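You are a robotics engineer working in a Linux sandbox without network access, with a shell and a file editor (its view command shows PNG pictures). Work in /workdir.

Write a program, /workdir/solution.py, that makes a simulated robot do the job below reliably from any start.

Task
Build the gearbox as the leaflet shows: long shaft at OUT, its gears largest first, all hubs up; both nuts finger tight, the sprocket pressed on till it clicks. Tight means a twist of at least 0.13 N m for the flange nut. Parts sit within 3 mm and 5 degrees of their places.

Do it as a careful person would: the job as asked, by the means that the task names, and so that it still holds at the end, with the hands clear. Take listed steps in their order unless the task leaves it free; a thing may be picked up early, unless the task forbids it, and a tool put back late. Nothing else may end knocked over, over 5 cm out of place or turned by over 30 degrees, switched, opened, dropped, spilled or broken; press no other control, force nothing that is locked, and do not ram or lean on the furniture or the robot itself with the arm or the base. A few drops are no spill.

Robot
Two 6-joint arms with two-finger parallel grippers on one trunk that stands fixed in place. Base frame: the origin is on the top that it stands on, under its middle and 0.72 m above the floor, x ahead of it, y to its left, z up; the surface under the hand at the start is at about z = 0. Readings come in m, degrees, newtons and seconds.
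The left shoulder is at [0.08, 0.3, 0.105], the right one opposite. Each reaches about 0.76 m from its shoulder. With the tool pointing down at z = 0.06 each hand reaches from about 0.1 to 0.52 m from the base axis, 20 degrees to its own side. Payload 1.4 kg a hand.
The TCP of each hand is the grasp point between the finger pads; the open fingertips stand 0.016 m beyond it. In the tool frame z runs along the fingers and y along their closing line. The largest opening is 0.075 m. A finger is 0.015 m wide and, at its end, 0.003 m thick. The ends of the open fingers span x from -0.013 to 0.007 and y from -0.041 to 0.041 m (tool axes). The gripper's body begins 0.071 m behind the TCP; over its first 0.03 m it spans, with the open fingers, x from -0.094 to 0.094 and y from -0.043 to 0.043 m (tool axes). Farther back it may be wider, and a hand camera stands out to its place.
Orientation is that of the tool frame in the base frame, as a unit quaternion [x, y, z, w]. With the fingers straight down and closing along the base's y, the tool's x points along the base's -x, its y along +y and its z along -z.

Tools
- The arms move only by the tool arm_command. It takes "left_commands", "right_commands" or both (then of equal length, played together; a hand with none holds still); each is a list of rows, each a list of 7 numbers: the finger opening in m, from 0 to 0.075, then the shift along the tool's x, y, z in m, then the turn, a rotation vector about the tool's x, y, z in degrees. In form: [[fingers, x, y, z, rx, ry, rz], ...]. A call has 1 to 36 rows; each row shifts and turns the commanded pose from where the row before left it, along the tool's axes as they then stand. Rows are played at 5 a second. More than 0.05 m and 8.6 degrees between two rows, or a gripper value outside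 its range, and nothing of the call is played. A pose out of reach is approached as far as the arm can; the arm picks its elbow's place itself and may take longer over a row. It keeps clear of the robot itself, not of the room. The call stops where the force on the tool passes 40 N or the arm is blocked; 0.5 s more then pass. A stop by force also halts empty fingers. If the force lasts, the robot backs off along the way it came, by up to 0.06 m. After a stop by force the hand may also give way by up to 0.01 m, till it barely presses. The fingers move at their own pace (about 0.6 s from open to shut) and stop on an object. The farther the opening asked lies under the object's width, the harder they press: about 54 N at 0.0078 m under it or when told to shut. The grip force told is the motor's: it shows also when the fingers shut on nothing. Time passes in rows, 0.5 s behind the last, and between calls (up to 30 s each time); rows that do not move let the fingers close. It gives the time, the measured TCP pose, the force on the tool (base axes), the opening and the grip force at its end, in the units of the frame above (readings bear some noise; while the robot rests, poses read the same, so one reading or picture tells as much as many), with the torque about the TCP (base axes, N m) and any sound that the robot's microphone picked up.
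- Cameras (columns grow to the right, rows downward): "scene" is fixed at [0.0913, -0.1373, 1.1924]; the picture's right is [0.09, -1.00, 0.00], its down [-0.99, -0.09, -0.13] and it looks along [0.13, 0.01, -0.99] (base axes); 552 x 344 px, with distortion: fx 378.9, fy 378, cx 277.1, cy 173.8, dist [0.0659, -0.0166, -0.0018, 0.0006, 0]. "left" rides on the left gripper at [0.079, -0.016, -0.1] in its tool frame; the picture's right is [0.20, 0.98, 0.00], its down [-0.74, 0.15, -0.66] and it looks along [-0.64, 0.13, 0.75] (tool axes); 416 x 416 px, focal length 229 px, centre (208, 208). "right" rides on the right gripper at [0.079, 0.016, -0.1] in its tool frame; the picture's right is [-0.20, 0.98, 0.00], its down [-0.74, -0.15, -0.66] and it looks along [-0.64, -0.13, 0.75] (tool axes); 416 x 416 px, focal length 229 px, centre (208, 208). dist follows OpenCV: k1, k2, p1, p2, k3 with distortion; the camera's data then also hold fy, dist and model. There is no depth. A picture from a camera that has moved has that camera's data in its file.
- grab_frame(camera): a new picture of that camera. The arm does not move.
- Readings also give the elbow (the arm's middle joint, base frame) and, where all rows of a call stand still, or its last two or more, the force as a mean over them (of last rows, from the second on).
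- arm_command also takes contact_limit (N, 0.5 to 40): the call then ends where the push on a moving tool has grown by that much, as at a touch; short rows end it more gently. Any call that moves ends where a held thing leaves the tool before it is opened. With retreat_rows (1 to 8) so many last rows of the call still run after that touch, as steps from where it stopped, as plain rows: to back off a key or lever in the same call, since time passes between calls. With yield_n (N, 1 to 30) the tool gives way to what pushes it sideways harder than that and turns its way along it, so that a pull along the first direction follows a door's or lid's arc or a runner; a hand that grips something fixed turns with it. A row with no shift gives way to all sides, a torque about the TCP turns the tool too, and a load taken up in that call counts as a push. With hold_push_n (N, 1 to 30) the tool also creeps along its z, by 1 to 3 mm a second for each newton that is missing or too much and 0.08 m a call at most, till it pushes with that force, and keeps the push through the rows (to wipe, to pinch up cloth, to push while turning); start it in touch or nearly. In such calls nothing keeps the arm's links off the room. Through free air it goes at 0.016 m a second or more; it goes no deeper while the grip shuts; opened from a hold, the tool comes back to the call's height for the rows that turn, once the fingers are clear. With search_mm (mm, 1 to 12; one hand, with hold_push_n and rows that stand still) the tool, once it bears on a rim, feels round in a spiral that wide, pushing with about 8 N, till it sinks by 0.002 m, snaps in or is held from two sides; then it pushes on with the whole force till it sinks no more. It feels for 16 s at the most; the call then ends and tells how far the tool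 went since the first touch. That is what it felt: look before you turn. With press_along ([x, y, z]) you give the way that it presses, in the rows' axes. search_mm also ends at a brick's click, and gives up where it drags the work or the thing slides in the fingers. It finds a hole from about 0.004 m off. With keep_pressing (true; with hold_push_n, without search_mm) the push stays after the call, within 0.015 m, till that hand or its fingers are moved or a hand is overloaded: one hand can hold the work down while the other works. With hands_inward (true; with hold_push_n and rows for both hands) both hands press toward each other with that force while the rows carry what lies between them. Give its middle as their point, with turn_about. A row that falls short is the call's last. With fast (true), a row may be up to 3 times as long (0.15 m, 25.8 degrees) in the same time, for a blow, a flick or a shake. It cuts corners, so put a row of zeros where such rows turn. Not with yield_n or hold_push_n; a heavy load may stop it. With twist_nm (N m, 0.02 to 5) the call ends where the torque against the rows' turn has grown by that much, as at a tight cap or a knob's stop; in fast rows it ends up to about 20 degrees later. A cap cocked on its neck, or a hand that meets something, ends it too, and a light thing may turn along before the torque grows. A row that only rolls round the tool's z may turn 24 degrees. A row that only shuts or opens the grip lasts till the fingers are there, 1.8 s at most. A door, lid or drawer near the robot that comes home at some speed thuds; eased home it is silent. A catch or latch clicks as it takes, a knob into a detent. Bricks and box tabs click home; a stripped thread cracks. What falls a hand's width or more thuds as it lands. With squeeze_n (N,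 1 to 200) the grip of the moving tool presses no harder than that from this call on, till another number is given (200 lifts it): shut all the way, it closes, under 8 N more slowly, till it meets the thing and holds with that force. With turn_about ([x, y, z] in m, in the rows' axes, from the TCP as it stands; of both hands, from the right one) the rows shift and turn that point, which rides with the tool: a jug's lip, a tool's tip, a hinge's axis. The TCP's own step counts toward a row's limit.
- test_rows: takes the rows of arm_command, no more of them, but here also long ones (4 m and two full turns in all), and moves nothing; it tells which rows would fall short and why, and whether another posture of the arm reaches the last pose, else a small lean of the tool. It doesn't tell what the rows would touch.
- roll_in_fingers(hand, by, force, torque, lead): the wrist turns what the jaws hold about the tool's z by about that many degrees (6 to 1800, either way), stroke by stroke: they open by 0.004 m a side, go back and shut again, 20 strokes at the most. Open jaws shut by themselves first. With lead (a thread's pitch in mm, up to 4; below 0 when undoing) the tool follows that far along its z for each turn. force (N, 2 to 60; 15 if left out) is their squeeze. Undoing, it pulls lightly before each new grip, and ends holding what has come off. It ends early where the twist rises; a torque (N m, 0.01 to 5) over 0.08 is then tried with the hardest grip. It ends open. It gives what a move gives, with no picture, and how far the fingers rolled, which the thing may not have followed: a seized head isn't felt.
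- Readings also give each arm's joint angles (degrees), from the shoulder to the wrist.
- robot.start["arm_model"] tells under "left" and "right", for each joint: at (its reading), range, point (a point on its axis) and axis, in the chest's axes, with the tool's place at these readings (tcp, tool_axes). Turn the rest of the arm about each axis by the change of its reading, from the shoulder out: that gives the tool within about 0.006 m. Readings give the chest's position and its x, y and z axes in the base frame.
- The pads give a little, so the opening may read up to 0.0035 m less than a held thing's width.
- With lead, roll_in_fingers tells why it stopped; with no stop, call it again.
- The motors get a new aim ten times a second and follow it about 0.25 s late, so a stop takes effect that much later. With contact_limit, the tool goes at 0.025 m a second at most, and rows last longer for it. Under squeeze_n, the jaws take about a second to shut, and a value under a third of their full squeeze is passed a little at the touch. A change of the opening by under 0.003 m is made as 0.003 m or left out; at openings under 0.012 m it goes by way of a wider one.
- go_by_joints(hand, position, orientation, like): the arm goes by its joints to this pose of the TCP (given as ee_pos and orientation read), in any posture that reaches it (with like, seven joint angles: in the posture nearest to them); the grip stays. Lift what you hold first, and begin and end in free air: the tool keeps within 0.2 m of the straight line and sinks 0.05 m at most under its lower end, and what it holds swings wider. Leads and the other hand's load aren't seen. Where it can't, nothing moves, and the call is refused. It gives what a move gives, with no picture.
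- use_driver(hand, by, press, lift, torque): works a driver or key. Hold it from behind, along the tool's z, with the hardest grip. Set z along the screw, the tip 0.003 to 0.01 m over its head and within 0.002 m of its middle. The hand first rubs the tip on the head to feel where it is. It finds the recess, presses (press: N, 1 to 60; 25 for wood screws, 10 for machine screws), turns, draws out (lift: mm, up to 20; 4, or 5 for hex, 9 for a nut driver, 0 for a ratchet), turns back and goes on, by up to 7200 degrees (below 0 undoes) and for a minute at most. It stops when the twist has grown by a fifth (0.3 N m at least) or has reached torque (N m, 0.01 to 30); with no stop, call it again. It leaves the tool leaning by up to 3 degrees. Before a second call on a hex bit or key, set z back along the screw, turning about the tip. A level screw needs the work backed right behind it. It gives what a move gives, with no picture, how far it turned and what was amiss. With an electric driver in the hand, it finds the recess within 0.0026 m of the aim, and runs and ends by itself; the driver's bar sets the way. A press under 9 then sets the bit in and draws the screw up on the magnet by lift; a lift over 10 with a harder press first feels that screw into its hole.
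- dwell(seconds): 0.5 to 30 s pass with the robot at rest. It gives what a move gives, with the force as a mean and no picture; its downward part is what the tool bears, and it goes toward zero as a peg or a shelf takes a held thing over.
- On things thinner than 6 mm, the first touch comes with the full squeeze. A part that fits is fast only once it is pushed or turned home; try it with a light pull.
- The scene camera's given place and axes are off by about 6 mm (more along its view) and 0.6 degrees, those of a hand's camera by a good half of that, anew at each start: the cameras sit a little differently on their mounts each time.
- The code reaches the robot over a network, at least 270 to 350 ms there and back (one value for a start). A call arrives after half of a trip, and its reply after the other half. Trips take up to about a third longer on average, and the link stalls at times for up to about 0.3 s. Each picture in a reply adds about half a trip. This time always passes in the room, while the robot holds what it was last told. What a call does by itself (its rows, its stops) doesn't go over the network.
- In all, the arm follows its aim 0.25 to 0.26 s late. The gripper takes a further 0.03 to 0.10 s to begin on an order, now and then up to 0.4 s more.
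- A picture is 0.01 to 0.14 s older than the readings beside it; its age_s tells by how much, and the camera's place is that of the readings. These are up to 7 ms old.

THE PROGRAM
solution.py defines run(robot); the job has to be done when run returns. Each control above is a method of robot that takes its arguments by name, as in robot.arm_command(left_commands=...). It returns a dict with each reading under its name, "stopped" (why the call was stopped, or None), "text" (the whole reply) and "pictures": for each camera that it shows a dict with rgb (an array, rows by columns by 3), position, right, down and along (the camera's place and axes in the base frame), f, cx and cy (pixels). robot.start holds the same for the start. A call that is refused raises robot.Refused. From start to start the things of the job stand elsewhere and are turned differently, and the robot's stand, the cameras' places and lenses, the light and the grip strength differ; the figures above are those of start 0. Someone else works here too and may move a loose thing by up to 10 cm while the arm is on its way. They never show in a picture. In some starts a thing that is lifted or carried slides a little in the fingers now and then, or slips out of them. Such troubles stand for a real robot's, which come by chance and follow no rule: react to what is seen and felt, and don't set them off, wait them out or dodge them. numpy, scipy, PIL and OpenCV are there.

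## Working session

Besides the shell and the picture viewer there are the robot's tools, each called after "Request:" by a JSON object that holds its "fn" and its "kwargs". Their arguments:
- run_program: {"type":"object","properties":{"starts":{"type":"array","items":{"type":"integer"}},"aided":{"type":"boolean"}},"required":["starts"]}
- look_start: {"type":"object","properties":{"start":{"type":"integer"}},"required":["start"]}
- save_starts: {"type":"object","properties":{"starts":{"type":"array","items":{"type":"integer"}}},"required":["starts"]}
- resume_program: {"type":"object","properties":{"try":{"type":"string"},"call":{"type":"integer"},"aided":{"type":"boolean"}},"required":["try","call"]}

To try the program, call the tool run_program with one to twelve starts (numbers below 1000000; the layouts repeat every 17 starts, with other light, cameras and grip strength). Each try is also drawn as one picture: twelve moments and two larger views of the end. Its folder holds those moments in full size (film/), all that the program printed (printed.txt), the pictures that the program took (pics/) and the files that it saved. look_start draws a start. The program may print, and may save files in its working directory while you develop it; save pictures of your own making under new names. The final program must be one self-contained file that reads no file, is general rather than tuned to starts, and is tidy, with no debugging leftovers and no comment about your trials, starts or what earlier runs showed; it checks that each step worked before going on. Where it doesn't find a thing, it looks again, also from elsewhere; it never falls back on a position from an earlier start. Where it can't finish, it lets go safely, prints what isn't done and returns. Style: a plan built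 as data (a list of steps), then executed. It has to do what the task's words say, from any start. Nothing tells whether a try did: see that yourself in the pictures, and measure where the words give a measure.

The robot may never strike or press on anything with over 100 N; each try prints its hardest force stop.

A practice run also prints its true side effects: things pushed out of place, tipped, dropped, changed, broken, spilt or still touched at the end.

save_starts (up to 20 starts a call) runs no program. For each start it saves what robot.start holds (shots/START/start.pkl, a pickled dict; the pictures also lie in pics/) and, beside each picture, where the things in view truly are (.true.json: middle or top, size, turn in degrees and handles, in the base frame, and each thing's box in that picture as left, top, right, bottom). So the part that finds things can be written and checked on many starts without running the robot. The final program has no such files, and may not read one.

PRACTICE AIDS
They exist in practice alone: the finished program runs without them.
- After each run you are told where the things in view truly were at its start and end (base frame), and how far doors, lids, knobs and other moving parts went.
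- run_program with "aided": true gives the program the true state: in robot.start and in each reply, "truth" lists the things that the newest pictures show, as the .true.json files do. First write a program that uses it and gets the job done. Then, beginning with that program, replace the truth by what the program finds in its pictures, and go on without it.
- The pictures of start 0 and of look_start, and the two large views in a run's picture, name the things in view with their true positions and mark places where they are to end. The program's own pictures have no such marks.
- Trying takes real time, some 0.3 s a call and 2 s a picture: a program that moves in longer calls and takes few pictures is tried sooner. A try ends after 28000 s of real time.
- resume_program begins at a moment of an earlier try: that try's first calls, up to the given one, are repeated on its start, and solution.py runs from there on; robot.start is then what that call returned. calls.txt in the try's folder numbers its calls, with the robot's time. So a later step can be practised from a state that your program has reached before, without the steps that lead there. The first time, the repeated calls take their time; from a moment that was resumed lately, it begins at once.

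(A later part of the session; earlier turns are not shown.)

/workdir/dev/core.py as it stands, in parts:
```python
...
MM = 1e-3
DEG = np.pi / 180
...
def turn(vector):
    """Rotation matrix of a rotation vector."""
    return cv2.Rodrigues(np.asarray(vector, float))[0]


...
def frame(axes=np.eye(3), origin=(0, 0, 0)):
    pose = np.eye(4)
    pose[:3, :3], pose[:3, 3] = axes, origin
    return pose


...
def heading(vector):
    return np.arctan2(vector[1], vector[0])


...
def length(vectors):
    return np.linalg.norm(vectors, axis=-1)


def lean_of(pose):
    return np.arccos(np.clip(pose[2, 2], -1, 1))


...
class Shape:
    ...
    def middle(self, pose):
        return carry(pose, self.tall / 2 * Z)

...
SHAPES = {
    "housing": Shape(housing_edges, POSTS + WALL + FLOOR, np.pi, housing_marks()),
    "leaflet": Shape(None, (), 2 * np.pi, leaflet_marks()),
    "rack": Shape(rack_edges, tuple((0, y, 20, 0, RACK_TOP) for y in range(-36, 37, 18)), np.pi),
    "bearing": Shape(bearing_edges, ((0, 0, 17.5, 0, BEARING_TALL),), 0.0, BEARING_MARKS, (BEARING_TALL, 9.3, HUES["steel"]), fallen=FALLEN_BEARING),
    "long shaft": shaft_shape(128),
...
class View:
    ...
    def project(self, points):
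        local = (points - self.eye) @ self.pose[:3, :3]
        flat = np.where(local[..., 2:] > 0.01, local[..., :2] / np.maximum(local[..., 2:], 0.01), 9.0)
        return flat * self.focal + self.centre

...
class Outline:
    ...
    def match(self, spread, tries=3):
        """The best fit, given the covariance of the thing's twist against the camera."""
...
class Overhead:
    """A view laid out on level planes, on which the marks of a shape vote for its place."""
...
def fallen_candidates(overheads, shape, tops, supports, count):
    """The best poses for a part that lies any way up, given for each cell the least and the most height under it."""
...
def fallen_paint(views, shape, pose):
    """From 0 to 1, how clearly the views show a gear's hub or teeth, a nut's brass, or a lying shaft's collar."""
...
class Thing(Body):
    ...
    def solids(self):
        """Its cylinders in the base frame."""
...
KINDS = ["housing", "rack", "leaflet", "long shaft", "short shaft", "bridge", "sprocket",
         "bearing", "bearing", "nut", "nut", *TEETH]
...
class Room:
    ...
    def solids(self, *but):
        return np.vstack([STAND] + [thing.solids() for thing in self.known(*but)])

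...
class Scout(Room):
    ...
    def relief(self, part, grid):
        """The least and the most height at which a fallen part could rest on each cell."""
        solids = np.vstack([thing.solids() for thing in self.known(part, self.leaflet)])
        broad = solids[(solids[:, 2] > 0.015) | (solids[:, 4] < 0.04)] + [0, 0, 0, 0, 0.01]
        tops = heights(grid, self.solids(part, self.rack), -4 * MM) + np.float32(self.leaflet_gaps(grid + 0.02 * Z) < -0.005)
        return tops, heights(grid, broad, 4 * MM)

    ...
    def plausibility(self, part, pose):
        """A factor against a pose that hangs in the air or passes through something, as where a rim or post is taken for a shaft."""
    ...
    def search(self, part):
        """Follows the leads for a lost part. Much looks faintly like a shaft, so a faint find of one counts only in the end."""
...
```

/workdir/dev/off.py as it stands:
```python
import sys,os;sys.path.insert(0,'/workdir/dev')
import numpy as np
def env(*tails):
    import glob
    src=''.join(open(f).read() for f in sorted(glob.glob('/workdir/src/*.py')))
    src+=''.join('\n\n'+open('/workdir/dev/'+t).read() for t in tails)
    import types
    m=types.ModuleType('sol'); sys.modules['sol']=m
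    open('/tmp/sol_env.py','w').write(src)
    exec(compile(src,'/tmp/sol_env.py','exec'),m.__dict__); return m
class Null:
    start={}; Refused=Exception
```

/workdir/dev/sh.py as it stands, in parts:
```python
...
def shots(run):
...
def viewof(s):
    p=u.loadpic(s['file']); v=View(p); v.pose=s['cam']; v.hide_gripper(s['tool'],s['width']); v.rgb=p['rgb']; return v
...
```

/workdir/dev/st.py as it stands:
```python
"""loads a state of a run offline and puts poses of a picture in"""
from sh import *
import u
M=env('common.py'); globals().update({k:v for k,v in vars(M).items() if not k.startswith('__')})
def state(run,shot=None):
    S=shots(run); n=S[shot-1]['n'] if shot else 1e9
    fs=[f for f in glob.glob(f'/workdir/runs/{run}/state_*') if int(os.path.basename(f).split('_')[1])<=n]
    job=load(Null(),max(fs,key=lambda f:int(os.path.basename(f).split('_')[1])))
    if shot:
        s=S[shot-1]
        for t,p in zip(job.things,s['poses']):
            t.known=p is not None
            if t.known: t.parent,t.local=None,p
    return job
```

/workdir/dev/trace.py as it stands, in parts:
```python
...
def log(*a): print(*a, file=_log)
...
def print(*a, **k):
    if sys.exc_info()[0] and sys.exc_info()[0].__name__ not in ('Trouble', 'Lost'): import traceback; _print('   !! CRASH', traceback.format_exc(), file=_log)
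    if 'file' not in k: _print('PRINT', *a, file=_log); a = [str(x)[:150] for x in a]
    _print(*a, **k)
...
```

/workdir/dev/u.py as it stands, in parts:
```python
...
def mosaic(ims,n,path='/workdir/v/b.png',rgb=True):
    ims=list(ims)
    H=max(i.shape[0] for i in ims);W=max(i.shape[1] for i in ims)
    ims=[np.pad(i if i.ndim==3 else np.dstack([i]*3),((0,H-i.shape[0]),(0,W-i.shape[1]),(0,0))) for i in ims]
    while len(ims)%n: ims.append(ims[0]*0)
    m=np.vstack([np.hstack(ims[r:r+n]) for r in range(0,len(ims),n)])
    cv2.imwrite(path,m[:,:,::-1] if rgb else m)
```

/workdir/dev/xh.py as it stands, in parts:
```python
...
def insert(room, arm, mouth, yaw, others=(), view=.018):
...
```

```bash
cd /workdir; cat dev/t47.py; cat dev/t50.py; cat dev/t46.py | head -40; cat dev/trace.py | head -120
```

```text
from st import *
O=[o for i in (0,1) for o in pickle.load(open('/tmp/t46_%d.pkl'%i,'rb'))]
O.sort(key=lambda o:(o['run'],o['n']))
def depth(points,solids):
    x,y,z=points.T[...,None]
    across=np.hypot(x-solids[:,0],y-solids[:,1])-solids[:,2]; up=np.maximum(solids[:,3]-z,z-solids[:,4])
    return (np.hypot(np.maximum(across,0),np.maximum(up,0))+np.minimum(np.maximum(across,up),0)).min(1)
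def feats(shape,pose,solids):
    d=depth(carry(pose,shape.rims),solids)
    ax=depth(carry(pose,np.outer(np.linspace(.008,shape.tall-.008,20),Z)),solids)-.0075 if shape.slender else d
    return (d<-.0015).mean(),ax.min()*1e3,(ax<-.004).mean()
if __name__=='__main__':
  for o in O:
    shape=SHAPES[KINDS[o['k']]]; t=o['truth']
    C=sorted([c for c in o['C'] if c[1]>0],key=lambda c:-c[0]*c[1])
    def right(c): return t is not None and length(shape.middle(c[2])-t[0])<.013 and (abs(lean_of(c[2])/DEG-t[1])<30 or KINDS[o['k']]=='bearing')
    def f(c): return '%.2f in%.2f d%.0f'%(c[0]*c[1],*feats(shape,c[2],o['solids'])[:2])
    good=[c for c in C if right(c)][:1]; bad=[c for c in C if not right(c) and c[0]*c[1]>.17][:2]
    if o['run'].endswith('22') and o['n']>660 : t='floor'
    if good or bad: print(o['run'][9:],o['n'],KINDS[o['k']][:9],'?' if t is None else '','| good',*map(f,good),'| bad',' ; '.join(map(f,bad)))
"""t50.py part nparts runs... : replays shaft inspections"""
from t46 import *
runs=sorted(os.path.basename(d) for p in sys.argv[3:] for d in glob.glob('/workdir/runs/'+p+'*'))
out=[]
for c,(run,n,k,idx,at) in enumerate([c for c in cases(runs) if 'shaft' in KINDS[c[2]]]):
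    if c%int(sys.argv[2])!=int(sys.argv[1]): continue
    S=shots(run); job=state(run,idx[-1]+1); part=job.things[k]; shape=part.shape.lying
    V=[viewof(S[i]) for i in idx]; solids=job.solids(part)
    O=[Overhead(v,at,.09+shape.tall/2,2*MM+shape.tall/150) for v in V]
    C=[]
    for vote,pose in fallen_candidates(O,shape,*job.relief(part,O[0].grid),24):
        if fallen_paint(V,shape,pose)>.1: C.append((float(vote),*fit_fallen(V,shape,pose,solids)))
    out.append(dict(run=run,n=n,k=k,idx=idx,at=at,C=C,truth=truth_of(run,S,idx,k),solids=job.solids(part,job.rack),rack=job.rack.solids(),housing=job.housing.pose))
    print(run,n,KINDS[k],len(C),flush=True)
    pickle.dump(out,open('/tmp/t50_%s.pkl'%sys.argv[1],'wb'))
"""replays the inspections of runs; stores candidates"""
from st import *
import re
def cases(runs):
    for run in runs:
        L=open(f'/workdir/runs/{run}/log.txt').read().split('\n'); S=shots(run)
        for l in L:
            m=re.match(r'\s+(\d+) inspect (.*?) at \[(.*?)\] -> (\w+) fallen (\w+) lean (\d+)',l)
            if not m: continue
            n,kind=int(m[1]),m[2]; idx=[i for i,s in enumerate(S) if s['n']<=n][-3:]
            ks=[k for k,name in enumerate(KINDS) if name==kind and all(S[i].get('poses',[0]*30)[k] is None for i in idx)]
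            if not ks: continue
            yield run,n,ks[0],idx,np.array(m[3].split(),float)*MM
HP={0:(.395,-.24,0),1:(.395,-.24,0),7:(.395,-.24,0),16:(.395,-.24,0),9:(.3927,.1163,-45),14:(.322,.1163,-45),13:(.378,-.173,45)}
for k in (2,4,5,6,8,10): HP[k]=(.395,.16,0)
for k in (3,11,12,15): HP[k]=(.345,.11,0)
def truth_of(run,S,idx,k):
    h=HP[int(run.split('start')[1])%17]; T=S[idx[-1]]['poses'][0]@inverse(upright([h[0],h[1],0],h[2]*DEG))
    for i in list(idx[::-1])+list(range(idx[-1]+1,min(idx[-1]+8,len(S)))):
        ts=[t for t in S[i].get('truth') or [] if kind_of(t['name'])==KINDS[k]]
        ts=[(carry(T,t['centre']),t['tilt']) for t in ts]
        others=[SHAPES[KINDS[j]].middle(p) for j,p in enumerate(S[idx[-1]]['poses']) if p is not None and KINDS[j]==KINDS[k]]
        ts=[t for t in ts if all(length(t[0]-o)>.015 for o in others)]
        if ts: return ts[0]
if __name__=='__main__':
    runs=sorted(os.path.basename(d) for p in sys.argv[2:] for d in glob.glob('/workdir/runs/'+p+'*'))
    f="/tmp/t46_%s.pkl"%sys.argv[1]; out=pickle.load(open(f,"rb")) if os.path.exists(f) else []; done={(o["run"],o["n"]) for o in out}
    for c,(run,n,k,idx,at) in enumerate(cases(runs)):
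        if c%2!=int(sys.argv[1]) or (run,n) in done: continue
        S=shots(run); job=state(run,idx[-1]+1); part=job.things[k]; shape=part.shape.lying
        if length((at-job.housing.position)[:2])>.2: continue
        V=[viewof(S[i]) for i in idx]; solids=job.solids(part)
        O=[Overhead(v,at,.09+shape.tall/2,2*MM+shape.tall/150) for v in V]
        C=[]
        for vote,pose in fallen_candidates(O,shape,*job.relief(part,O[0].grid),40):
            if fallen_paint(V,shape,pose)>.1: C.append((float(vote),*fit_fallen(V,shape,pose,solids)))
            else: C.append((float(vote),0,pose))
        out.append(dict(run=run,n=n,k=k,idx=idx,at=at,C=C,truth=truth_of(run,S,idx,k),solids=solids,housing=job.housing.pose))
        print(run,n,KINDS[k],len(C),flush=True)
        pickle.dump(out,open('/tmp/t46_%s.pkl'%sys.argv[1],'wb'))
# ---------------- dev trace
_log = open('log.txt', 'a', buffering=1)
def log(*a): print(*a, file=_log)
def rel(room, th): return tw(twist_between(np.eye(4), inverse(room.housing.pose) @ th.pose))
def tr(room, th):
    c = [t for t in room.robot.truth or [] if kind_of(t['name']) == th.kind]
    t = min(c, key=lambda t: length(np.array(t['centre']) - th.position), default=None)
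    return t and f"true {mm(t['centre'][:2])} z{mm(t['foot_top_z'])} tilt {t['tilt']} yaw {t['yaw']}" or ''
def traced(cls, name, show):
    fn = getattr(cls, name)
    def wrap_(s, *a, **k):
        try: r = fn(s, *a, **k)
        except Trouble as e:
            if not getattr(e, 'logged', 0): log('   !!', s.robot.n, name, e); e.logged = 1
            raise
        log(f'  {s.robot.n} {name}', show(s, r, *a)); return r
    setattr(cls, name, wrap_)
def sounds(arm): return {k[:40]: str(v)[:90] for k, v in arm.reply.items() if k not in ('t', 'stopped', 'text', 'pictures', 'truth', 'stops so far', 'arm_model') and k.split('_')[0] not in SIDES and 'chest' not in k and 'joints allow' not in k} or ''
traced(Room, 'look', lambda s, r, arm, *th: f"{arm.side[0]}{len(SHOTS)} {r} " + (f"{th[0].kind} {rel(s, th[0])} at {mm(th[0].position)} {tr(s, th[0])}" if th else ''))
traced(Handler, 'close_on', lambda s, r, arm, th: f"{arm.side} {th.kind} w {mm(arm.width)} tilt {np.arccos(min(1, -arm.pose[2, 2])) / DEG:.0f} yaw {yaw_of(arm.pose) / DEG:.0f} at {mm(th.position)}")
traced(Handler, "put_down", lambda s, r, arm, place, pitch=0, *a: f"{mm(place[:3, 3])} yaw {heading(place[:3, 0]) / DEG:.0f} pitch {pitch / DEG:.0f} tilt {np.arccos(min(1, -arm.pose[2, 2])) / DEG:.0f}")
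traced(Rescuer, "pick_fallen", lambda s, r, th: f"{r.side} {th.kind} w {mm(r.width)} lean {lean_of(th.pose) / DEG:.0f} alpha {tilt_against(th.local) / DEG:.0f} at {mm(th.shape.middle(th.pose))} {tr(s, th)}")
def _best(r): return max(r, key=lambda e: e[0], default=(0, np.eye(4)))
traced(Scout, "inspect", lambda s, r, th, p: f"{th.kind} at {mm(p)} -> {th.known} fallen {th.fallen} lean {lean_of(_best(r)[1]) / DEG:.0f} score {_best(r)[0]:.2f} {mm(th.shape.middle(_best(r)[1]))} {tr(s, th)}")
traced(Builder, 'push', lambda s, r, poses, *a: f"aim {mm((poses[-1] @ s.arm.held.local)[2, 3])} got {rel(s, s.arm.held)} F {s.arm.force}")
traced(Builder, 'press', lambda s, r, p, *a: f"{mm(p - s.housing.position)}")
traced(Builder, 'lies_home', lambda s, r, *a: r)
traced(Builder, 'stroke', lambda s, r, nut, y, h: f"{r[0]} turned {r[1] / DEG:.0f} stop {r[2]} h {h:.1f} T {s.arm.reply[s.arm.side + '_torque']}")
traced(Scout, 'adopt', lambda s, r, arm, th, pose: f"{th.kind} {s.seen.get(th)} {mm(pose[:2, 3])}")
traced(Handler, 'slide_attitude', lambda s, r, arm, th, end: r and f"{mm(th.position)} -> {mm(end)} {(np.array(r) / [DEG, DEG, DEG, MM]).round()}")
_push = Linkage.pushing
_play = Arm.play
def play2(s, rows, **o):
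    r = _play(s, rows, **o)
    if rows and (sounds(s) or r and 'twist' not in r or s.held and s.held.kind == 'sprocket' and s.force[2] > 5): log('   ~~', s.robot.n, sounds(s), str(r)[:70], mm(s.pose[:3, 3]), s.force, s.held and tw(twist_between(np.eye(4), s.held.pose))[:2])
    return r
Arm.play = play2
_carry, _run, _init = Job.carry_out, run, Job.__init__
def carry2(s, step):
    save(s, str(len(s.fitted))); log('==', step, s.arm.reply['t'], 'call', s.robot.n); _carry(s, step)
Job.carry_out = carry2
_print = print
def print(*a, **k):
    if sys.exc_info()[0] and sys.exc_info()[0].__name__ not in ('Trouble', 'Lost'): import traceback; _print('   !! CRASH', traceback.format_exc(), file=_log)
    if 'file' not in k: _print('PRINT', *a, file=_log); a = [str(x)[:150] for x in a]
    _print(*a, **k)
def run(robot):
    try: _run(Tap(robot))
    finally: pickle.dump(SHOTS, open('shots.pkl', 'wb'))
```

```bash
cd /workdir; grep -H "inspect nut" runs/0[2-4]*/log.txt | sed 's/runs.//; s/.log.txt//' | awk '{print}' | cut -c1-200 | python -c "
import sys,re
for l in sys.stdin:
    m=re.search(r'nut at \[(.*?)\].*true \[(.*?)\]',l)
    if not m: continue
    a=[float(x) for x in m[1].split()]; t=[float(x) for x in m[2].split()]
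    if abs(a[0]-t[0])<90 and abs(a[1]-t[1])<90: print(l.rstrip()[:175].replace('fallen False','').replace('inspect nut at',''))
"; cat dev/st.py dev/sh.py; python -c "
import sys; sys.path.insert(0,'dev')
from core import *
print(SHAPES['nut'].rests/DEG)"
```

```text
024_start8:  681  [506.8 119.5  78.5] -> True  lean 0 [541.1  93.4   6. ] true [546.  83.] z[ 0. 12.] tilt 0 yaw -157.0
029_start13:  164  [ 340.7 -475.1  144.3] -> True  lean 0 [ 361.  -475.6    6. ] true [ 368. -476.] z[ 0. 12.] tilt 0 yaw 84.0
032_start52:  478  [350.4 -85.6 172.1] -> True fallen True lean 2 [ 405.3 -136.2  132.7] true [ 395. -152.] z[130. 141.] tilt 0 yaw -21.0
032_start56:  452  [380.5 318.8 156.5] -> True fallen True lean 0 [399.  250.1 135.3] true [395. 248.] z[130. 141.] tilt 0 yaw -38.0
033_start57:  573  [393.6  63.9 129. ] -> True fallen True lean 171 [395.   94.5 126.1] true [395. 103.] z[121. 132.] tilt 180 yaw -46.0
033_start57:  596  [259.6  -0.1   0. ] -> True fallen True lean 88 [264.    5.1  10.7] true [265.  11.] z[-5. 24.] tilt 97 yaw 87.0
034_start19:  151  [ 488.8 -127.7   -0. ] -> True  lean 0 [ 490.9 -129.5    6. ] true [ 494. -127.] z[ 0. 12.] tilt 0 yaw -40.0
034_start22:  127  [432.3 -68.5  -0.2] -> True  lean 0 [432.  -68.4   6. ] true [426. -66.] z[ 0. 12.] tilt 0 yaw -51.0
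034_start22:  244  [241.9 118.1 122.3] -> True  lean 0 [294.9 168.5   6. ] true [290. 171.] z[-6. 23.] tilt 101 yaw 40.0
036_start24:  934  [ 366.  -241.7   25.1] -> True fallen True lean 179 [ 364.  -262.4   18.3] true [ 350. -269.] z[11. 23.] tilt 180 yaw -28.0
036_start24:  961  [ 364.1 -265.5   30.5] -> True fallen True lean 151 [ 366.3 -263.6   20. ] true [ 350. -269.] z[11. 23.] tilt 180 yaw -28.0
036_start30:  1075  [ 299.9 -360.2    0. ] -> True fallen True lean 107 [ 298.9 -358.2    8.9] true [ 307. -359.] z[-6. 23.] tilt 101 yaw 0.0
036_start30:  1091  [ 297.4 -361.9   10.6] -> True fallen True lean 107 [ 298.8 -359.4    8.9] true [ 307. -359.] z[-6. 23.] tilt 101 yaw 0.0
036_start30:  1107  [ 300.1 -360.     0. ] -> True  lean 0 [ 295.  -368.7    6. ] true [ 303. -369.] z[ 0. 12.] tilt 0 yaw -84.0
038_start24:  827  [ 358.3 -223.1  149.6] -> True fallen True lean 149 [ 368.7 -234.2   18.7] true [ 354. -242.] z[11. 23.] tilt 180 yaw -49.0
038_start24:  840  [ 365.6 -234.6   23.9] -> True fallen True lean 180 [ 366.  -234.    16.9] true [ 354. -242.] z[11. 23.] tilt 180 yaw -49.0
038_start24:  874  [ 369.  -234.2   23.1] -> True fallen True lean 180 [ 370.6 -223.6   16.9] true [ 359. -231.] z[11. 23.] tilt 180 yaw -46.0
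038_start24:  906  [ 279.4 -200.2    0. ] -> True fallen True lean 92 [ 288.  -202.1   10.4] true [ 276. -208.] z[-4. 23.] tilt 101 yaw 145.0
038_start24:  923  [ 288.4 -190.7    5.5] -> True fallen True lean 107 [ 288.2 -202.9    8.9] true [ 276. -208.] z[-4. 23.] tilt 101 yaw 145.0
038_start24:  941  [ 287.2 -197.    10.4] -> True fallen True lean 38 [ 287.6 -201.9   11.2] true [ 276. -208.] z[-4. 23.] tilt 101 yaw 145.0
038_start24:  998  [221.   19.8   0. ] -> True  lean 0 [209.4  28.8   6. ] true [200.  25.] z[ 0. 12.] tilt 180 yaw -86.0
038_start24:  1011  [209.4  28.8   0. ] -> True fallen True lean 180 [209.1  31.6   6. ] true [200.  25.] z[ 0. 12.] tilt 180 yaw -86.0
038_start24:  1085  [200.6  20.3   0. ] -> True fallen True lean 107 [182.3  23.2   8.9] true [175.  19.] z[-6. 23.] tilt 101 yaw -3.0
038_start24:  1101  [181.9  17.5  10.7] -> True fallen True lean 107 [182.3  19.3   8.9] true [175.  19.] z[-6. 23.] tilt 101 yaw -3.0
038_start24:  1117  [181.   14.5  11.2] -> True fallen True lean 32 [182.4  18.7  10.6] true [175.  19.] z[-6. 23.] tilt 101 yaw -3.0
039_start20:  94  [239.6 104.1  -0. ] -> True  lean 0 score 0.00 [0. 0. 6.] true [184.  67.] z[ 0. 12.] tilt 0 yaw -172.0
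039_start33:  77  [ 302.1 -512.6   -0. ] -> True  lean 0 score 0.00 [0. 0. 6.] true [ 301. -506.] z[ 0. 12.] tilt 0 yaw -103.0
039_start33:  108  [ 454.8 -409.6   -0. ] -> True  lean 0 score 0.00 [0. 0. 6.] true [ 450. -402.] z[ 0. 12.] tilt 0 yaw 35.0
040_start21:  145  [320.   20.2   0. ] -> True  lean 0 score 0.00 [0. 0. 6.] true [335.  20.] z[ 0. 12.] tilt 0 yaw 102.0
040_start33:  90  [ 200.3 -503.4    0. ] -> False  lean 92 score 0.30 [ 194.4 -526.3   10.3] true [ 191. -525.] z[-6. 23.] tilt 101 yaw -121.0
040_start33:  115  [ 200.  -498.1    0. ] -> True  lean 0 score 0.00 [0. 0. 6.] true [ 186. -502.] z[ 0. 12.] tilt 0 yaw 148.0
040_start33:  126  [ 190.1 -501.6   -0.1] -> True  lean 0 score 0.00 [0. 0. 6.] true [ 172. -443.] z[ 0. 12.] tilt 0 yaw 150.0
040_start33:  172  [ 380.  -499.7    0. ] -> False  lean 124 score 0.22 [ 386.2 -462.     9.5] true [ 381. -457.] z[-5. 24.] tilt 97 yaw 145.0
040_start33:  186  [ 384.9 -456.4   10.7] -> False fallen True lean 26 score 0.15 [ 386.9 -459.3   10. ] true [ 381. -457.] z[-5. 24.] tilt 97 yaw 145.0
040_start33:  205  [ 387.5 -460.4   -0. ] -> False  lean 71 score 0.15 [ 384.2 -460.7   11.7] true [ 381. -457.] z[-5. 24.] tilt 97 yaw 145.0
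040_start33:  289  [ 387.  -460.3   -0. ] -> False  lean 66 score 0.16 [ 384.1 -460.8   12. ] true [ 381. -457.] z[-5. 24.] tilt 97 yaw 145.0
040_start33:  364  [ 387.4 -460.2   -0. ] -> False  lean 17 score 0.16 [ 385.9 -461.4    8.9] true [ 381. -457.] z[-5. 24.] tilt 97 yaw 145.0
"""loads a state of a run offline and puts poses of a picture in"""
from sh import *
import u
M=env('common.py'); globals().update({k:v for k,v in vars(M).items() if not k.startswith('__')})
def state(run,shot=None):
    S=shots(run); n=S[shot-1]['n'] if shot else 1e9
    fs=[f for f in glob.glob(f'/workdir/runs/{run}/state_*') if int(os.path.basename(f).split('_')[1])<=n]
    job=load(Null(),max(fs,key=lambda f:int(os.path.basename(f).split('_')[1])))
    if shot:
        s=S[shot-1]
        for t,p in zip(job.things,s['poses']):
            t.known=p is not None
            if t.known: t.parent,t.local=None,p
    return job
"""sh.py run:idx[:thing] ... -> mosaic of hand pictures with overlays"""
from off import *
import u,pickle,glob,cv2
os.chdir('/tmp'); globals().update({k:v for k,v in vars(env()).items() if not k.startswith('__')})
_c={}
def shots(run):
    if run not in _c:
        d='/workdir/runs/'+run
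        S=pickle.load(open(d+'/shots.pkl','rb'))
        fs=sorted([f for f in glob.glob(d+'/pics/*.png') if 'scene' not in f and '/000_' not in f],key=lambda f:int(os.path.basename(f).split('_')[0]))
        assert len(fs)==len(S),(len(fs),len(S))
        for s,f in zip(S,fs): s['file']=f
        _c[run]=S
    return _c[run]
def viewof(s):
    p=u.loadpic(s['file']); v=View(p); v.pose=s['cam']; v.hide_gripper(s['tool'],s['width']); v.rgb=p['rgb']; return v
def solids_of(s,*but):
    out=[]
    for k,p in enumerate(s['poses']):
        if p is None or k in but: continue
        t=Thing(Belief(),KINDS[k]); t.local=p; out.append(t.solids())
    return np.vstack(out)
def draw(s,ks,half=60,scale=4,poses=None,lines=True):
    v=viewof(s); poses=poses or s['poses']
    c=np.int32(v.project(carry(poses[ks[0]],[0,0,SHAPES[KINDS[ks[0]]].tall/2 if SHAPES[KINDS[ks[0]]].solids else 0]))) if half<208 else np.array([208,208])
    c=np.clip(c,half,416-half); o=c-half
    im=cv2.resize(v.rgb[o[1]:o[1]+2*half,o[0]:o[0]+2*half],None,fx=scale,fy=scale,interpolation=cv2.INTER_CUBIC)
    im=np.uint8(255*(im/255.)**.8)
    if lines:
      for k in ks:
        px=Outline(v,SHAPES[KINDS[k]].lying if lean_of(poses[k])>.35 else SHAPES[KINDS[k]],poses[k],solids_of(s,k)).lay(np.zeros(6))[0]
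        for p in px: cv2.circle(im,tuple(np.int32((p-o)*scale)),1,(0,255,255) if k else (255,0,255),-1)
    return im
if __name__=='__main__':
    n,half,scale=int(sys.argv[1]),int(sys.argv[2]),float(sys.argv[3]); ims=[]
    for a in sys.argv[4:]:
        run,i,*k=a.split(':'); s=shots(run)[int(i)-1]
        ks=[int(x) for x in k if x!='n'] or [x for x,_ in s['seen'][1:2]]+[0]
        ims.append(draw(s,ks,half,scale,lines='n' not in k))
    u.mosaic(ims,n)
[  0. 107. 180.]
```

```bash
cd /workdir/dev; cat > t53.py <<'E'
from st import *
import re
CASES=[('040_start33',90),('040_start33',172),('040_start33',186),('040_start33',205),('040_start33',289),('040_start33',364),('033_start57',596),('034_start22',244),('036_start30',1075),('036_start30',1091),('038_start24',906),('038_start24',923),('038_start24',941),('038_start24',998),('038_start24',1011),('038_start24',1085),('038_start24',1101),('038_start24',1117),('036_start24',934),('036_start24',961),('038_start24',827),('038_start24',840),('038_start24',874),('033_start57',573)]
def case(run,n):
    l=[l for l in open(f'/workdir/runs/{run}/log.txt') if re.match(rf'\s+{n} inspect nut',l)][0]
    at=np.array(re.search(r'at \[(.*?)\]',l)[1].split(),float)*MM
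    got=np.array(re.search(r'(?:lean \d+|score [\d.]+) \[(.*?)\] true',l)[1].split(),float)*MM
    tilt,yaw=map(float,re.search(r'tilt (\d+) yaw (\S+)',l).groups())
    S=shots(run); idx=[i for i,s in enumerate(S) if s['n']<=n][-3:]
    return at,got,tilt,yaw,idx,S
if __name__=='__main__':
    ims=[]
    for run,n in CASES[:12]:
        at,got,tilt,yaw,idx,S=case(run,n)
        for i in idx:
            v=viewof(S[i]); c=np.clip(np.int32(v.project(got)),20,396); im=cv2.resize(v.rgb[c[1]-20:c[1]+20,c[0]-20:c[0]+20],None,fx=4,fy=4,interpolation=cv2.INTER_CUBIC); ims.append(im)
    u.mosaic(ims,9)
E
python t53.py
```

```text
(no output)
```

View /workdir/v/b.png

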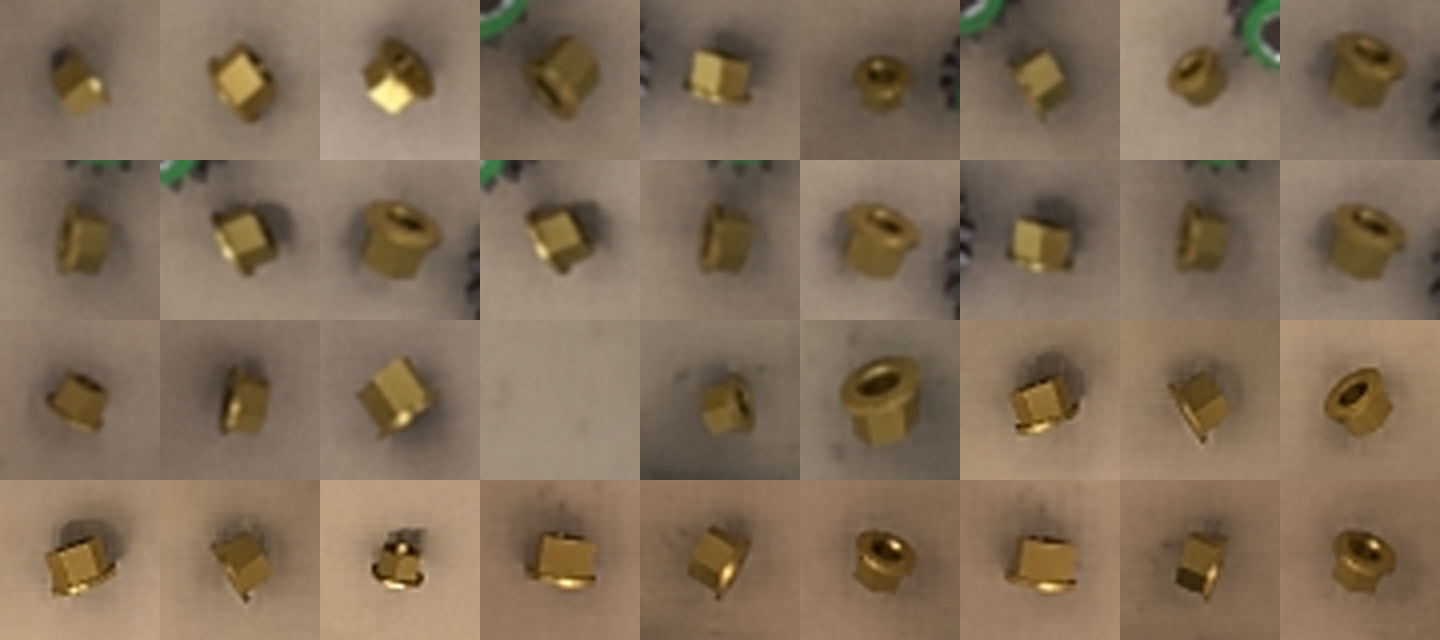

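```bash
cd /workdir/dev; cat > t54.py <<'E'
from t53 import *
import time
def run_variant(name,att=None,edges=None,fit=None,cases=CASES):
    old=M.attitudes
    if att: M.attitudes=att
    out=[]
    for run,n in cases:
        at,got,tilt,yaw,idx,S=case(run,n)
        job=state(run,idx[-1]+1); ks=[k for k,nm in enumerate(KINDS) if nm=='nut']
        k=min(ks,key=lambda k: (job.things[k].known and length(job.things[k].position-got))or 0); part=job.things[k]; part.known=False
        shape=part.shape.lying
        if edges: shape=replace(shape,edges=edges)
        V=[viewof(S[i]) for i in idx]; solids=job.solids(part)
        O=[Overhead(v,got,.04,2*MM+shape.tall/150) for v in V]
        C=[]
        for vote,pose in M.fallen_candidates(O,shape,*job.relief(part,O[0].grid),24):
            if fallen_paint(V,shape,pose)>.1:
                l,p=(fit or fit_fallen)(V,shape,pose,solids); C.append((vote*l*job.plausibility(part,p),vote,l,p))
        C.sort(key=lambda c:-c[0])
        print(name,run,n,'true',tilt,yaw,'|',' ; '.join('%.2f v%.2f l%.2f L%.0f h%.0f z%.0f'%(*c[:3],lean_of(c[3])/DEG,heading(c[3][:3,2])/DEG,shape.middle(c[3])[2]/MM) for c in C[:3]),flush=True)
    M.attitudes=old
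def att2(shape):
    for pitch in shape.rests:
        for yaw in np.linspace(0, 2 * np.pi, int(360 / 10 * np.sin(pitch)) + 1, endpoint=False):
            axes = turn(yaw * Z) @ turn(pitch * Y)
            yield frame(axes, -axes[:, 2] * shape.tall / 2)
if __name__=='__main__':
    if sys.argv[1]=='a': run_variant('a')
    if sys.argv[1]=='b': run_variant('b',att2)
E
(python t54.py a > /tmp/a.txt 2>&1 &  python t54.py b > /tmp/b.txt 2>&1; wait); cat /tmp/a.txt /tmp/b.txt
```

```text
a 040_start33 90 true 101.0 -121.0 | 0.30 v0.65 l0.45 L91 h150 z10 ; 0.16 v0.67 l0.39 L33 h159 z11 ; 0.15 v0.64 l0.39 L28 h177 z10
a 040_start33 172 true 97.0 145.0 | 0.28 v0.64 l0.44 L97 h39 z10 ; 0.18 v0.64 l0.46 L88 h41 z11 ; 0.15 v0.66 l0.39 L29 h90 z10
a 040_start33 186 true 97.0 145.0 | 0.15 v0.63 l0.39 L33 h-146 z11 ; 0.15 v0.64 l0.38 L33 h136 z11 ; 0.14 v0.64 l0.38 L34 h78 z11
a 040_start33 205 true 97.0 145.0 | 0.21 v0.64 l0.32 L11 h-34 z8 ; 0.14 v0.64 l0.36 L34 h81 z11 ; 0.14 v0.63 l0.37 L37 h115 z11
a 040_start33 289 true 97.0 145.0 | 0.14 v0.63 l0.37 L40 h111 z11 ; 0.13 v0.63 l0.35 L35 h77 z11 ; 0.13 v0.64 l0.33 L28 h-103 z10
a 040_start33 364 true 97.0 145.0 | 0.15 v0.62 l0.40 L71 h42 z12 ; 0.14 v0.65 l0.36 L33 h83 z11 ; 0.13 v0.63 l0.35 L35 h110 z11
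a 033_start57 596 true 97.0 87.0 | 0.28 v0.62 l0.45 L92 h162 z10 ; 0.13 v0.60 l0.35 L45 h-30 z12 ; 0.12 v0.60 l0.33 L47 h-97 z12
a 034_start22 244 true 101.0 40.0 | 0.13 v0.48 l0.27 L120 h-39 z10 ; 0.08 v0.48 l0.26 L85 h116 z11 ; 0.07 v0.49 l0.25 L46 h165 z12
a 036_start30 1075 true 101.0 0.0 | 0.40 v0.72 l0.55 L98 h87 z10 ; 0.38 v0.69 l0.55 L102 h88 z9 ; 0.16 v0.67 l0.39 L67 h-96 z12
a 036_start30 1091 true 101.0 0.0 | 0.36 v0.69 l0.52 L104 h89 z9 ; 0.29 v0.61 l0.47 L90 h88 z10 ; 0.26 v0.61 l0.42 L114 h83 z11
a 038_start24 906 true 101.0 145.0 | 0.35 v0.66 l0.53 L91 h-89 z10 ; 0.32 v0.65 l0.50 L100 h-87 z10 ; 0.16 v0.63 l0.43 L66 h97 z12
a 038_start24 923 true 101.0 145.0 | 0.36 v0.72 l0.51 L98 h-86 z10 ; 0.33 v0.66 l0.49 L107 h-84 z9 ; 0.15 v0.63 l0.39 L37 h-119 z11
a 038_start24 941 true 101.0 145.0 | 0.37 v0.69 l0.53 L94 h-87 z10 ; 0.35 v0.70 l0.50 L118 h-83 z10 ; 0.17 v0.71 l0.40 L41 h106 z11
a 038_start24 998 true 180.0 -86.0 | 0.06 v0.33 l0.33 L158 h57 z8 ; 0.04 v0.35 l0.21 L150 h-18 z9 ; 0.04 v0.35 l0.20 L128 h-46 z10
a 038_start24 1011 true 180.0 -86.0 | 0.42 v0.73 l0.57 L161 h-19 z8 ; 0.38 v0.76 l0.51 L18 h-120 z9 ; 0.23 v0.72 l0.55 L134 h27 z10
a 038_start24 1085 true 101.0 -3.0 | 0.36 v0.68 l0.52 L95 h85 z10 ; 0.28 v0.70 l0.41 L104 h85 z10 ; 0.17 v0.69 l0.40 L27 h-95 z10
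a 038_start24 1101 true 101.0 -3.0 | 0.33 v0.64 l0.51 L100 h85 z10 ; 0.15 v0.66 l0.37 L37 h83 z11 ; 0.14 v0.62 l0.37 L30 h-60 z10
a 038_start24 1117 true 101.0 -3.0 | 0.32 v0.64 l0.50 L99 h85 z10 ; 0.23 v0.62 l0.37 L18 h-90 z9 ; 0.15 v0.64 l0.38 L21 h55 z9
a 036_start24 934 true 180.0 -28.0 | 0.43 v0.73 l0.59 L178 h-44 z19 ; 0.43 v0.72 l0.59 L167 h2 z18 ; 0.41 v0.72 l0.56 L157 h-33 z18
a 036_start24 961 true 180.0 -28.0 | 0.45 v0.76 l0.59 L165 h19 z19 ; 0.43 v0.74 l0.59 L176 h88 z19 ; 0.42 v0.73 l0.58 L176 h136 z19
a 038_start24 827 true 180.0 -49.0 | 0.50 v0.81 l0.61 L150 h-2 z17 ; 0.49 v0.78 l0.63 L177 h-151 z19 ; 0.47 v0.77 l0.61 L140 h29 z18
a 038_start24 840 true 180.0 -49.0 | 0.47 v0.80 l0.58 L175 h15 z18 ; 0.44 v0.77 l0.57 L144 h-2 z18 ; 0.43 v0.75 l0.57 L168 h106 z20
a 038_start24 874 true 180.0 -46.0 | 0.47 v0.78 l0.60 L170 h149 z19 ; 0.47 v0.80 l0.58 L166 h-1 z18 ; 0.42 v0.75 l0.56 L168 h115 z21
a 033_start57 573 true 180.0 -46.0 | 0.44 v0.80 l0.55 L174 h-147 z127 ; 0.43 v0.84 l0.52 L168 h9 z126 ; 0.37 v0.82 l0.46 L143 h-9 z126
b 040_start33 90 true 101.0 -121.0 | 0.23 v0.60 l0.39 L17 h176 z9 ; 0.21 v0.63 l0.34 L177 h-21 z9 ; 0.18 v0.58 l0.31 L108 h-13 z10
b 040_start33 172 true 97.0 145.0 | 0.26 v0.58 l0.46 L91 h40 z10 ; 0.24 v0.58 l0.41 L104 h33 z9 ; 0.22 v0.60 l0.37 L9 h68 z8
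b 040_start33 186 true 97.0 145.0 | 0.20 v0.60 l0.34 L4 h124 z7 ; 0.20 v0.55 l0.36 L118 h21 z9 ; 0.18 v0.57 l0.32 L169 h-63 z7
b 040_start33 205 true 97.0 145.0 | 0.28 v0.60 l0.47 L88 h39 z11 ; 0.18 v0.56 l0.32 L169 h-62 z9 ; 0.17 v0.55 l0.32 L7 h-14 z7
b 040_start33 289 true 97.0 145.0 | 0.27 v0.57 l0.47 L90 h39 z10 ; 0.18 v0.54 l0.34 L111 h-58 z12 ; 0.17 v0.56 l0.31 L175 h-102 z9
b 040_start33 364 true 97.0 145.0 | 0.25 v0.55 l0.44 L95 h40 z10 ; 0.19 v0.56 l0.33 L5 h-32 z7 ; 0.16 v0.53 l0.31 L103 h140 z10
b 033_start57 596 true 97.0 87.0 | 0.23 v0.52 l0.44 L95 h164 z10 ; 0.17 v0.54 l0.31 L167 h25 z8 ; 0.16 v0.52 l0.31 L114 h10 z9
b 034_start22 244 true 101.0 40.0 | 0.16 v0.47 l0.34 L95 h-58 z10 ; 0.12 v0.45 l0.27 L111 h-42 z9 ; 0.12 v0.44 l0.26 L6 h-155 z7
b 036_start30 1075 true 101.0 0.0 | 0.32 v0.59 l0.55 L101 h88 z10 ; 0.22 v0.57 l0.38 L8 h-175 z8 ; 0.21 v0.59 l0.37 L175 h17 z7
b 036_start30 1091 true 101.0 0.0 | 0.27 v0.54 l0.49 L103 h88 z9 ; 0.20 v0.56 l0.35 L108 h-98 z9 ; 0.19 v0.55 l0.34 L172 h-55 z8
b 038_start24 906 true 101.0 145.0 | 0.29 v0.55 l0.53 L97 h-86 z10 ; 0.21 v0.58 l0.36 L174 h105 z7 ; 0.21 v0.56 l0.36 L14 h11 z8
b 038_start24 923 true 101.0 145.0 | 0.29 v0.59 l0.50 L99 h-86 z10 ; 0.21 v0.56 l0.37 L176 h175 z7 ; 0.19 v0.56 l0.33 L6 h139 z8
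b 038_start24 941 true 101.0 145.0 | 0.35 v0.66 l0.54 L105 h-85 z9 ; 0.23 v0.56 l0.40 L11 h18 z8 ; 0.22 v0.61 l0.36 L176 h-161 z6
b 038_start24 998 true 180.0 -86.0 | 0.10 v0.32 l0.31 L173 h-68 z7 ; 0.06 v0.33 l0.19 L113 h107 z9 ; 0.03 v0.31 l0.08 L11 h-112 z8
b 038_start24 1011 true 180.0 -86.0 | 0.47 v0.70 l0.67 L169 h58 z7 ; 0.38 v0.76 l0.51 L18 h-120 z9 ; 0.21 v0.66 l0.53 L129 h40 z10
b 038_start24 1085 true 101.0 -3.0 | 0.33 v0.60 l0.54 L96 h86 z10 ; 0.24 v0.63 l0.39 L11 h-55 z8 ; 0.24 v0.64 l0.37 L112 h77 z9
b 038_start24 1101 true 101.0 -3.0 | 0.32 v0.64 l0.51 L106 h85 z9 ; 0.21 v0.58 l0.35 L5 h105 z7 ; 0.21 v0.57 l0.36 L97 h-99 z10
b 038_start24 1117 true 101.0 -3.0 | 0.32 v0.65 l0.50 L98 h82 z10 ; 0.22 v0.57 l0.37 L7 h83 z7 ; 0.21 v0.56 l0.37 L173 h-87 z8
b 036_start24 934 true 180.0 -28.0 | 0.43 v0.72 l0.60 L177 h-8 z18 ; 0.31 v0.64 l0.48 L12 h-179 z22 ; 0.31 v0.60 l0.51 L124 h-15 z21
b 036_start24 961 true 180.0 -28.0 | 0.43 v0.73 l0.59 L176 h30 z18 ; 0.38 v0.69 l0.55 L10 h-144 z26 ; 0.31 v0.58 l0.53 L133 h23 z22
b 038_start24 827 true 180.0 -49.0 | 0.49 v0.78 l0.63 L177 h-151 z19 ; 0.42 v0.69 l0.61 L137 h-9 z18 ; 0.40 v0.67 l0.60 L126 h-25 z17
b 038_start24 840 true 180.0 -49.0 | 0.47 v0.80 l0.59 L178 h85 z18 ; 0.38 v0.72 l0.52 L11 h99 z24 ; 0.37 v0.67 l0.55 L129 h-5 z18
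b 038_start24 874 true 180.0 -46.0 | 0.47 v0.79 l0.59 L175 h127 z19 ; 0.35 v0.69 l0.51 L9 h-151 z23 ; 0.33 v0.65 l0.52 L120 h-3 z20
b 033_start57 573 true 180.0 -46.0 | 0.45 v0.83 l0.55 L176 h-149 z127 ; 0.30 v0.73 l0.41 L131 h-21 z128 ; 0.27 v0.71 l0.38 L121 h21 z130
```

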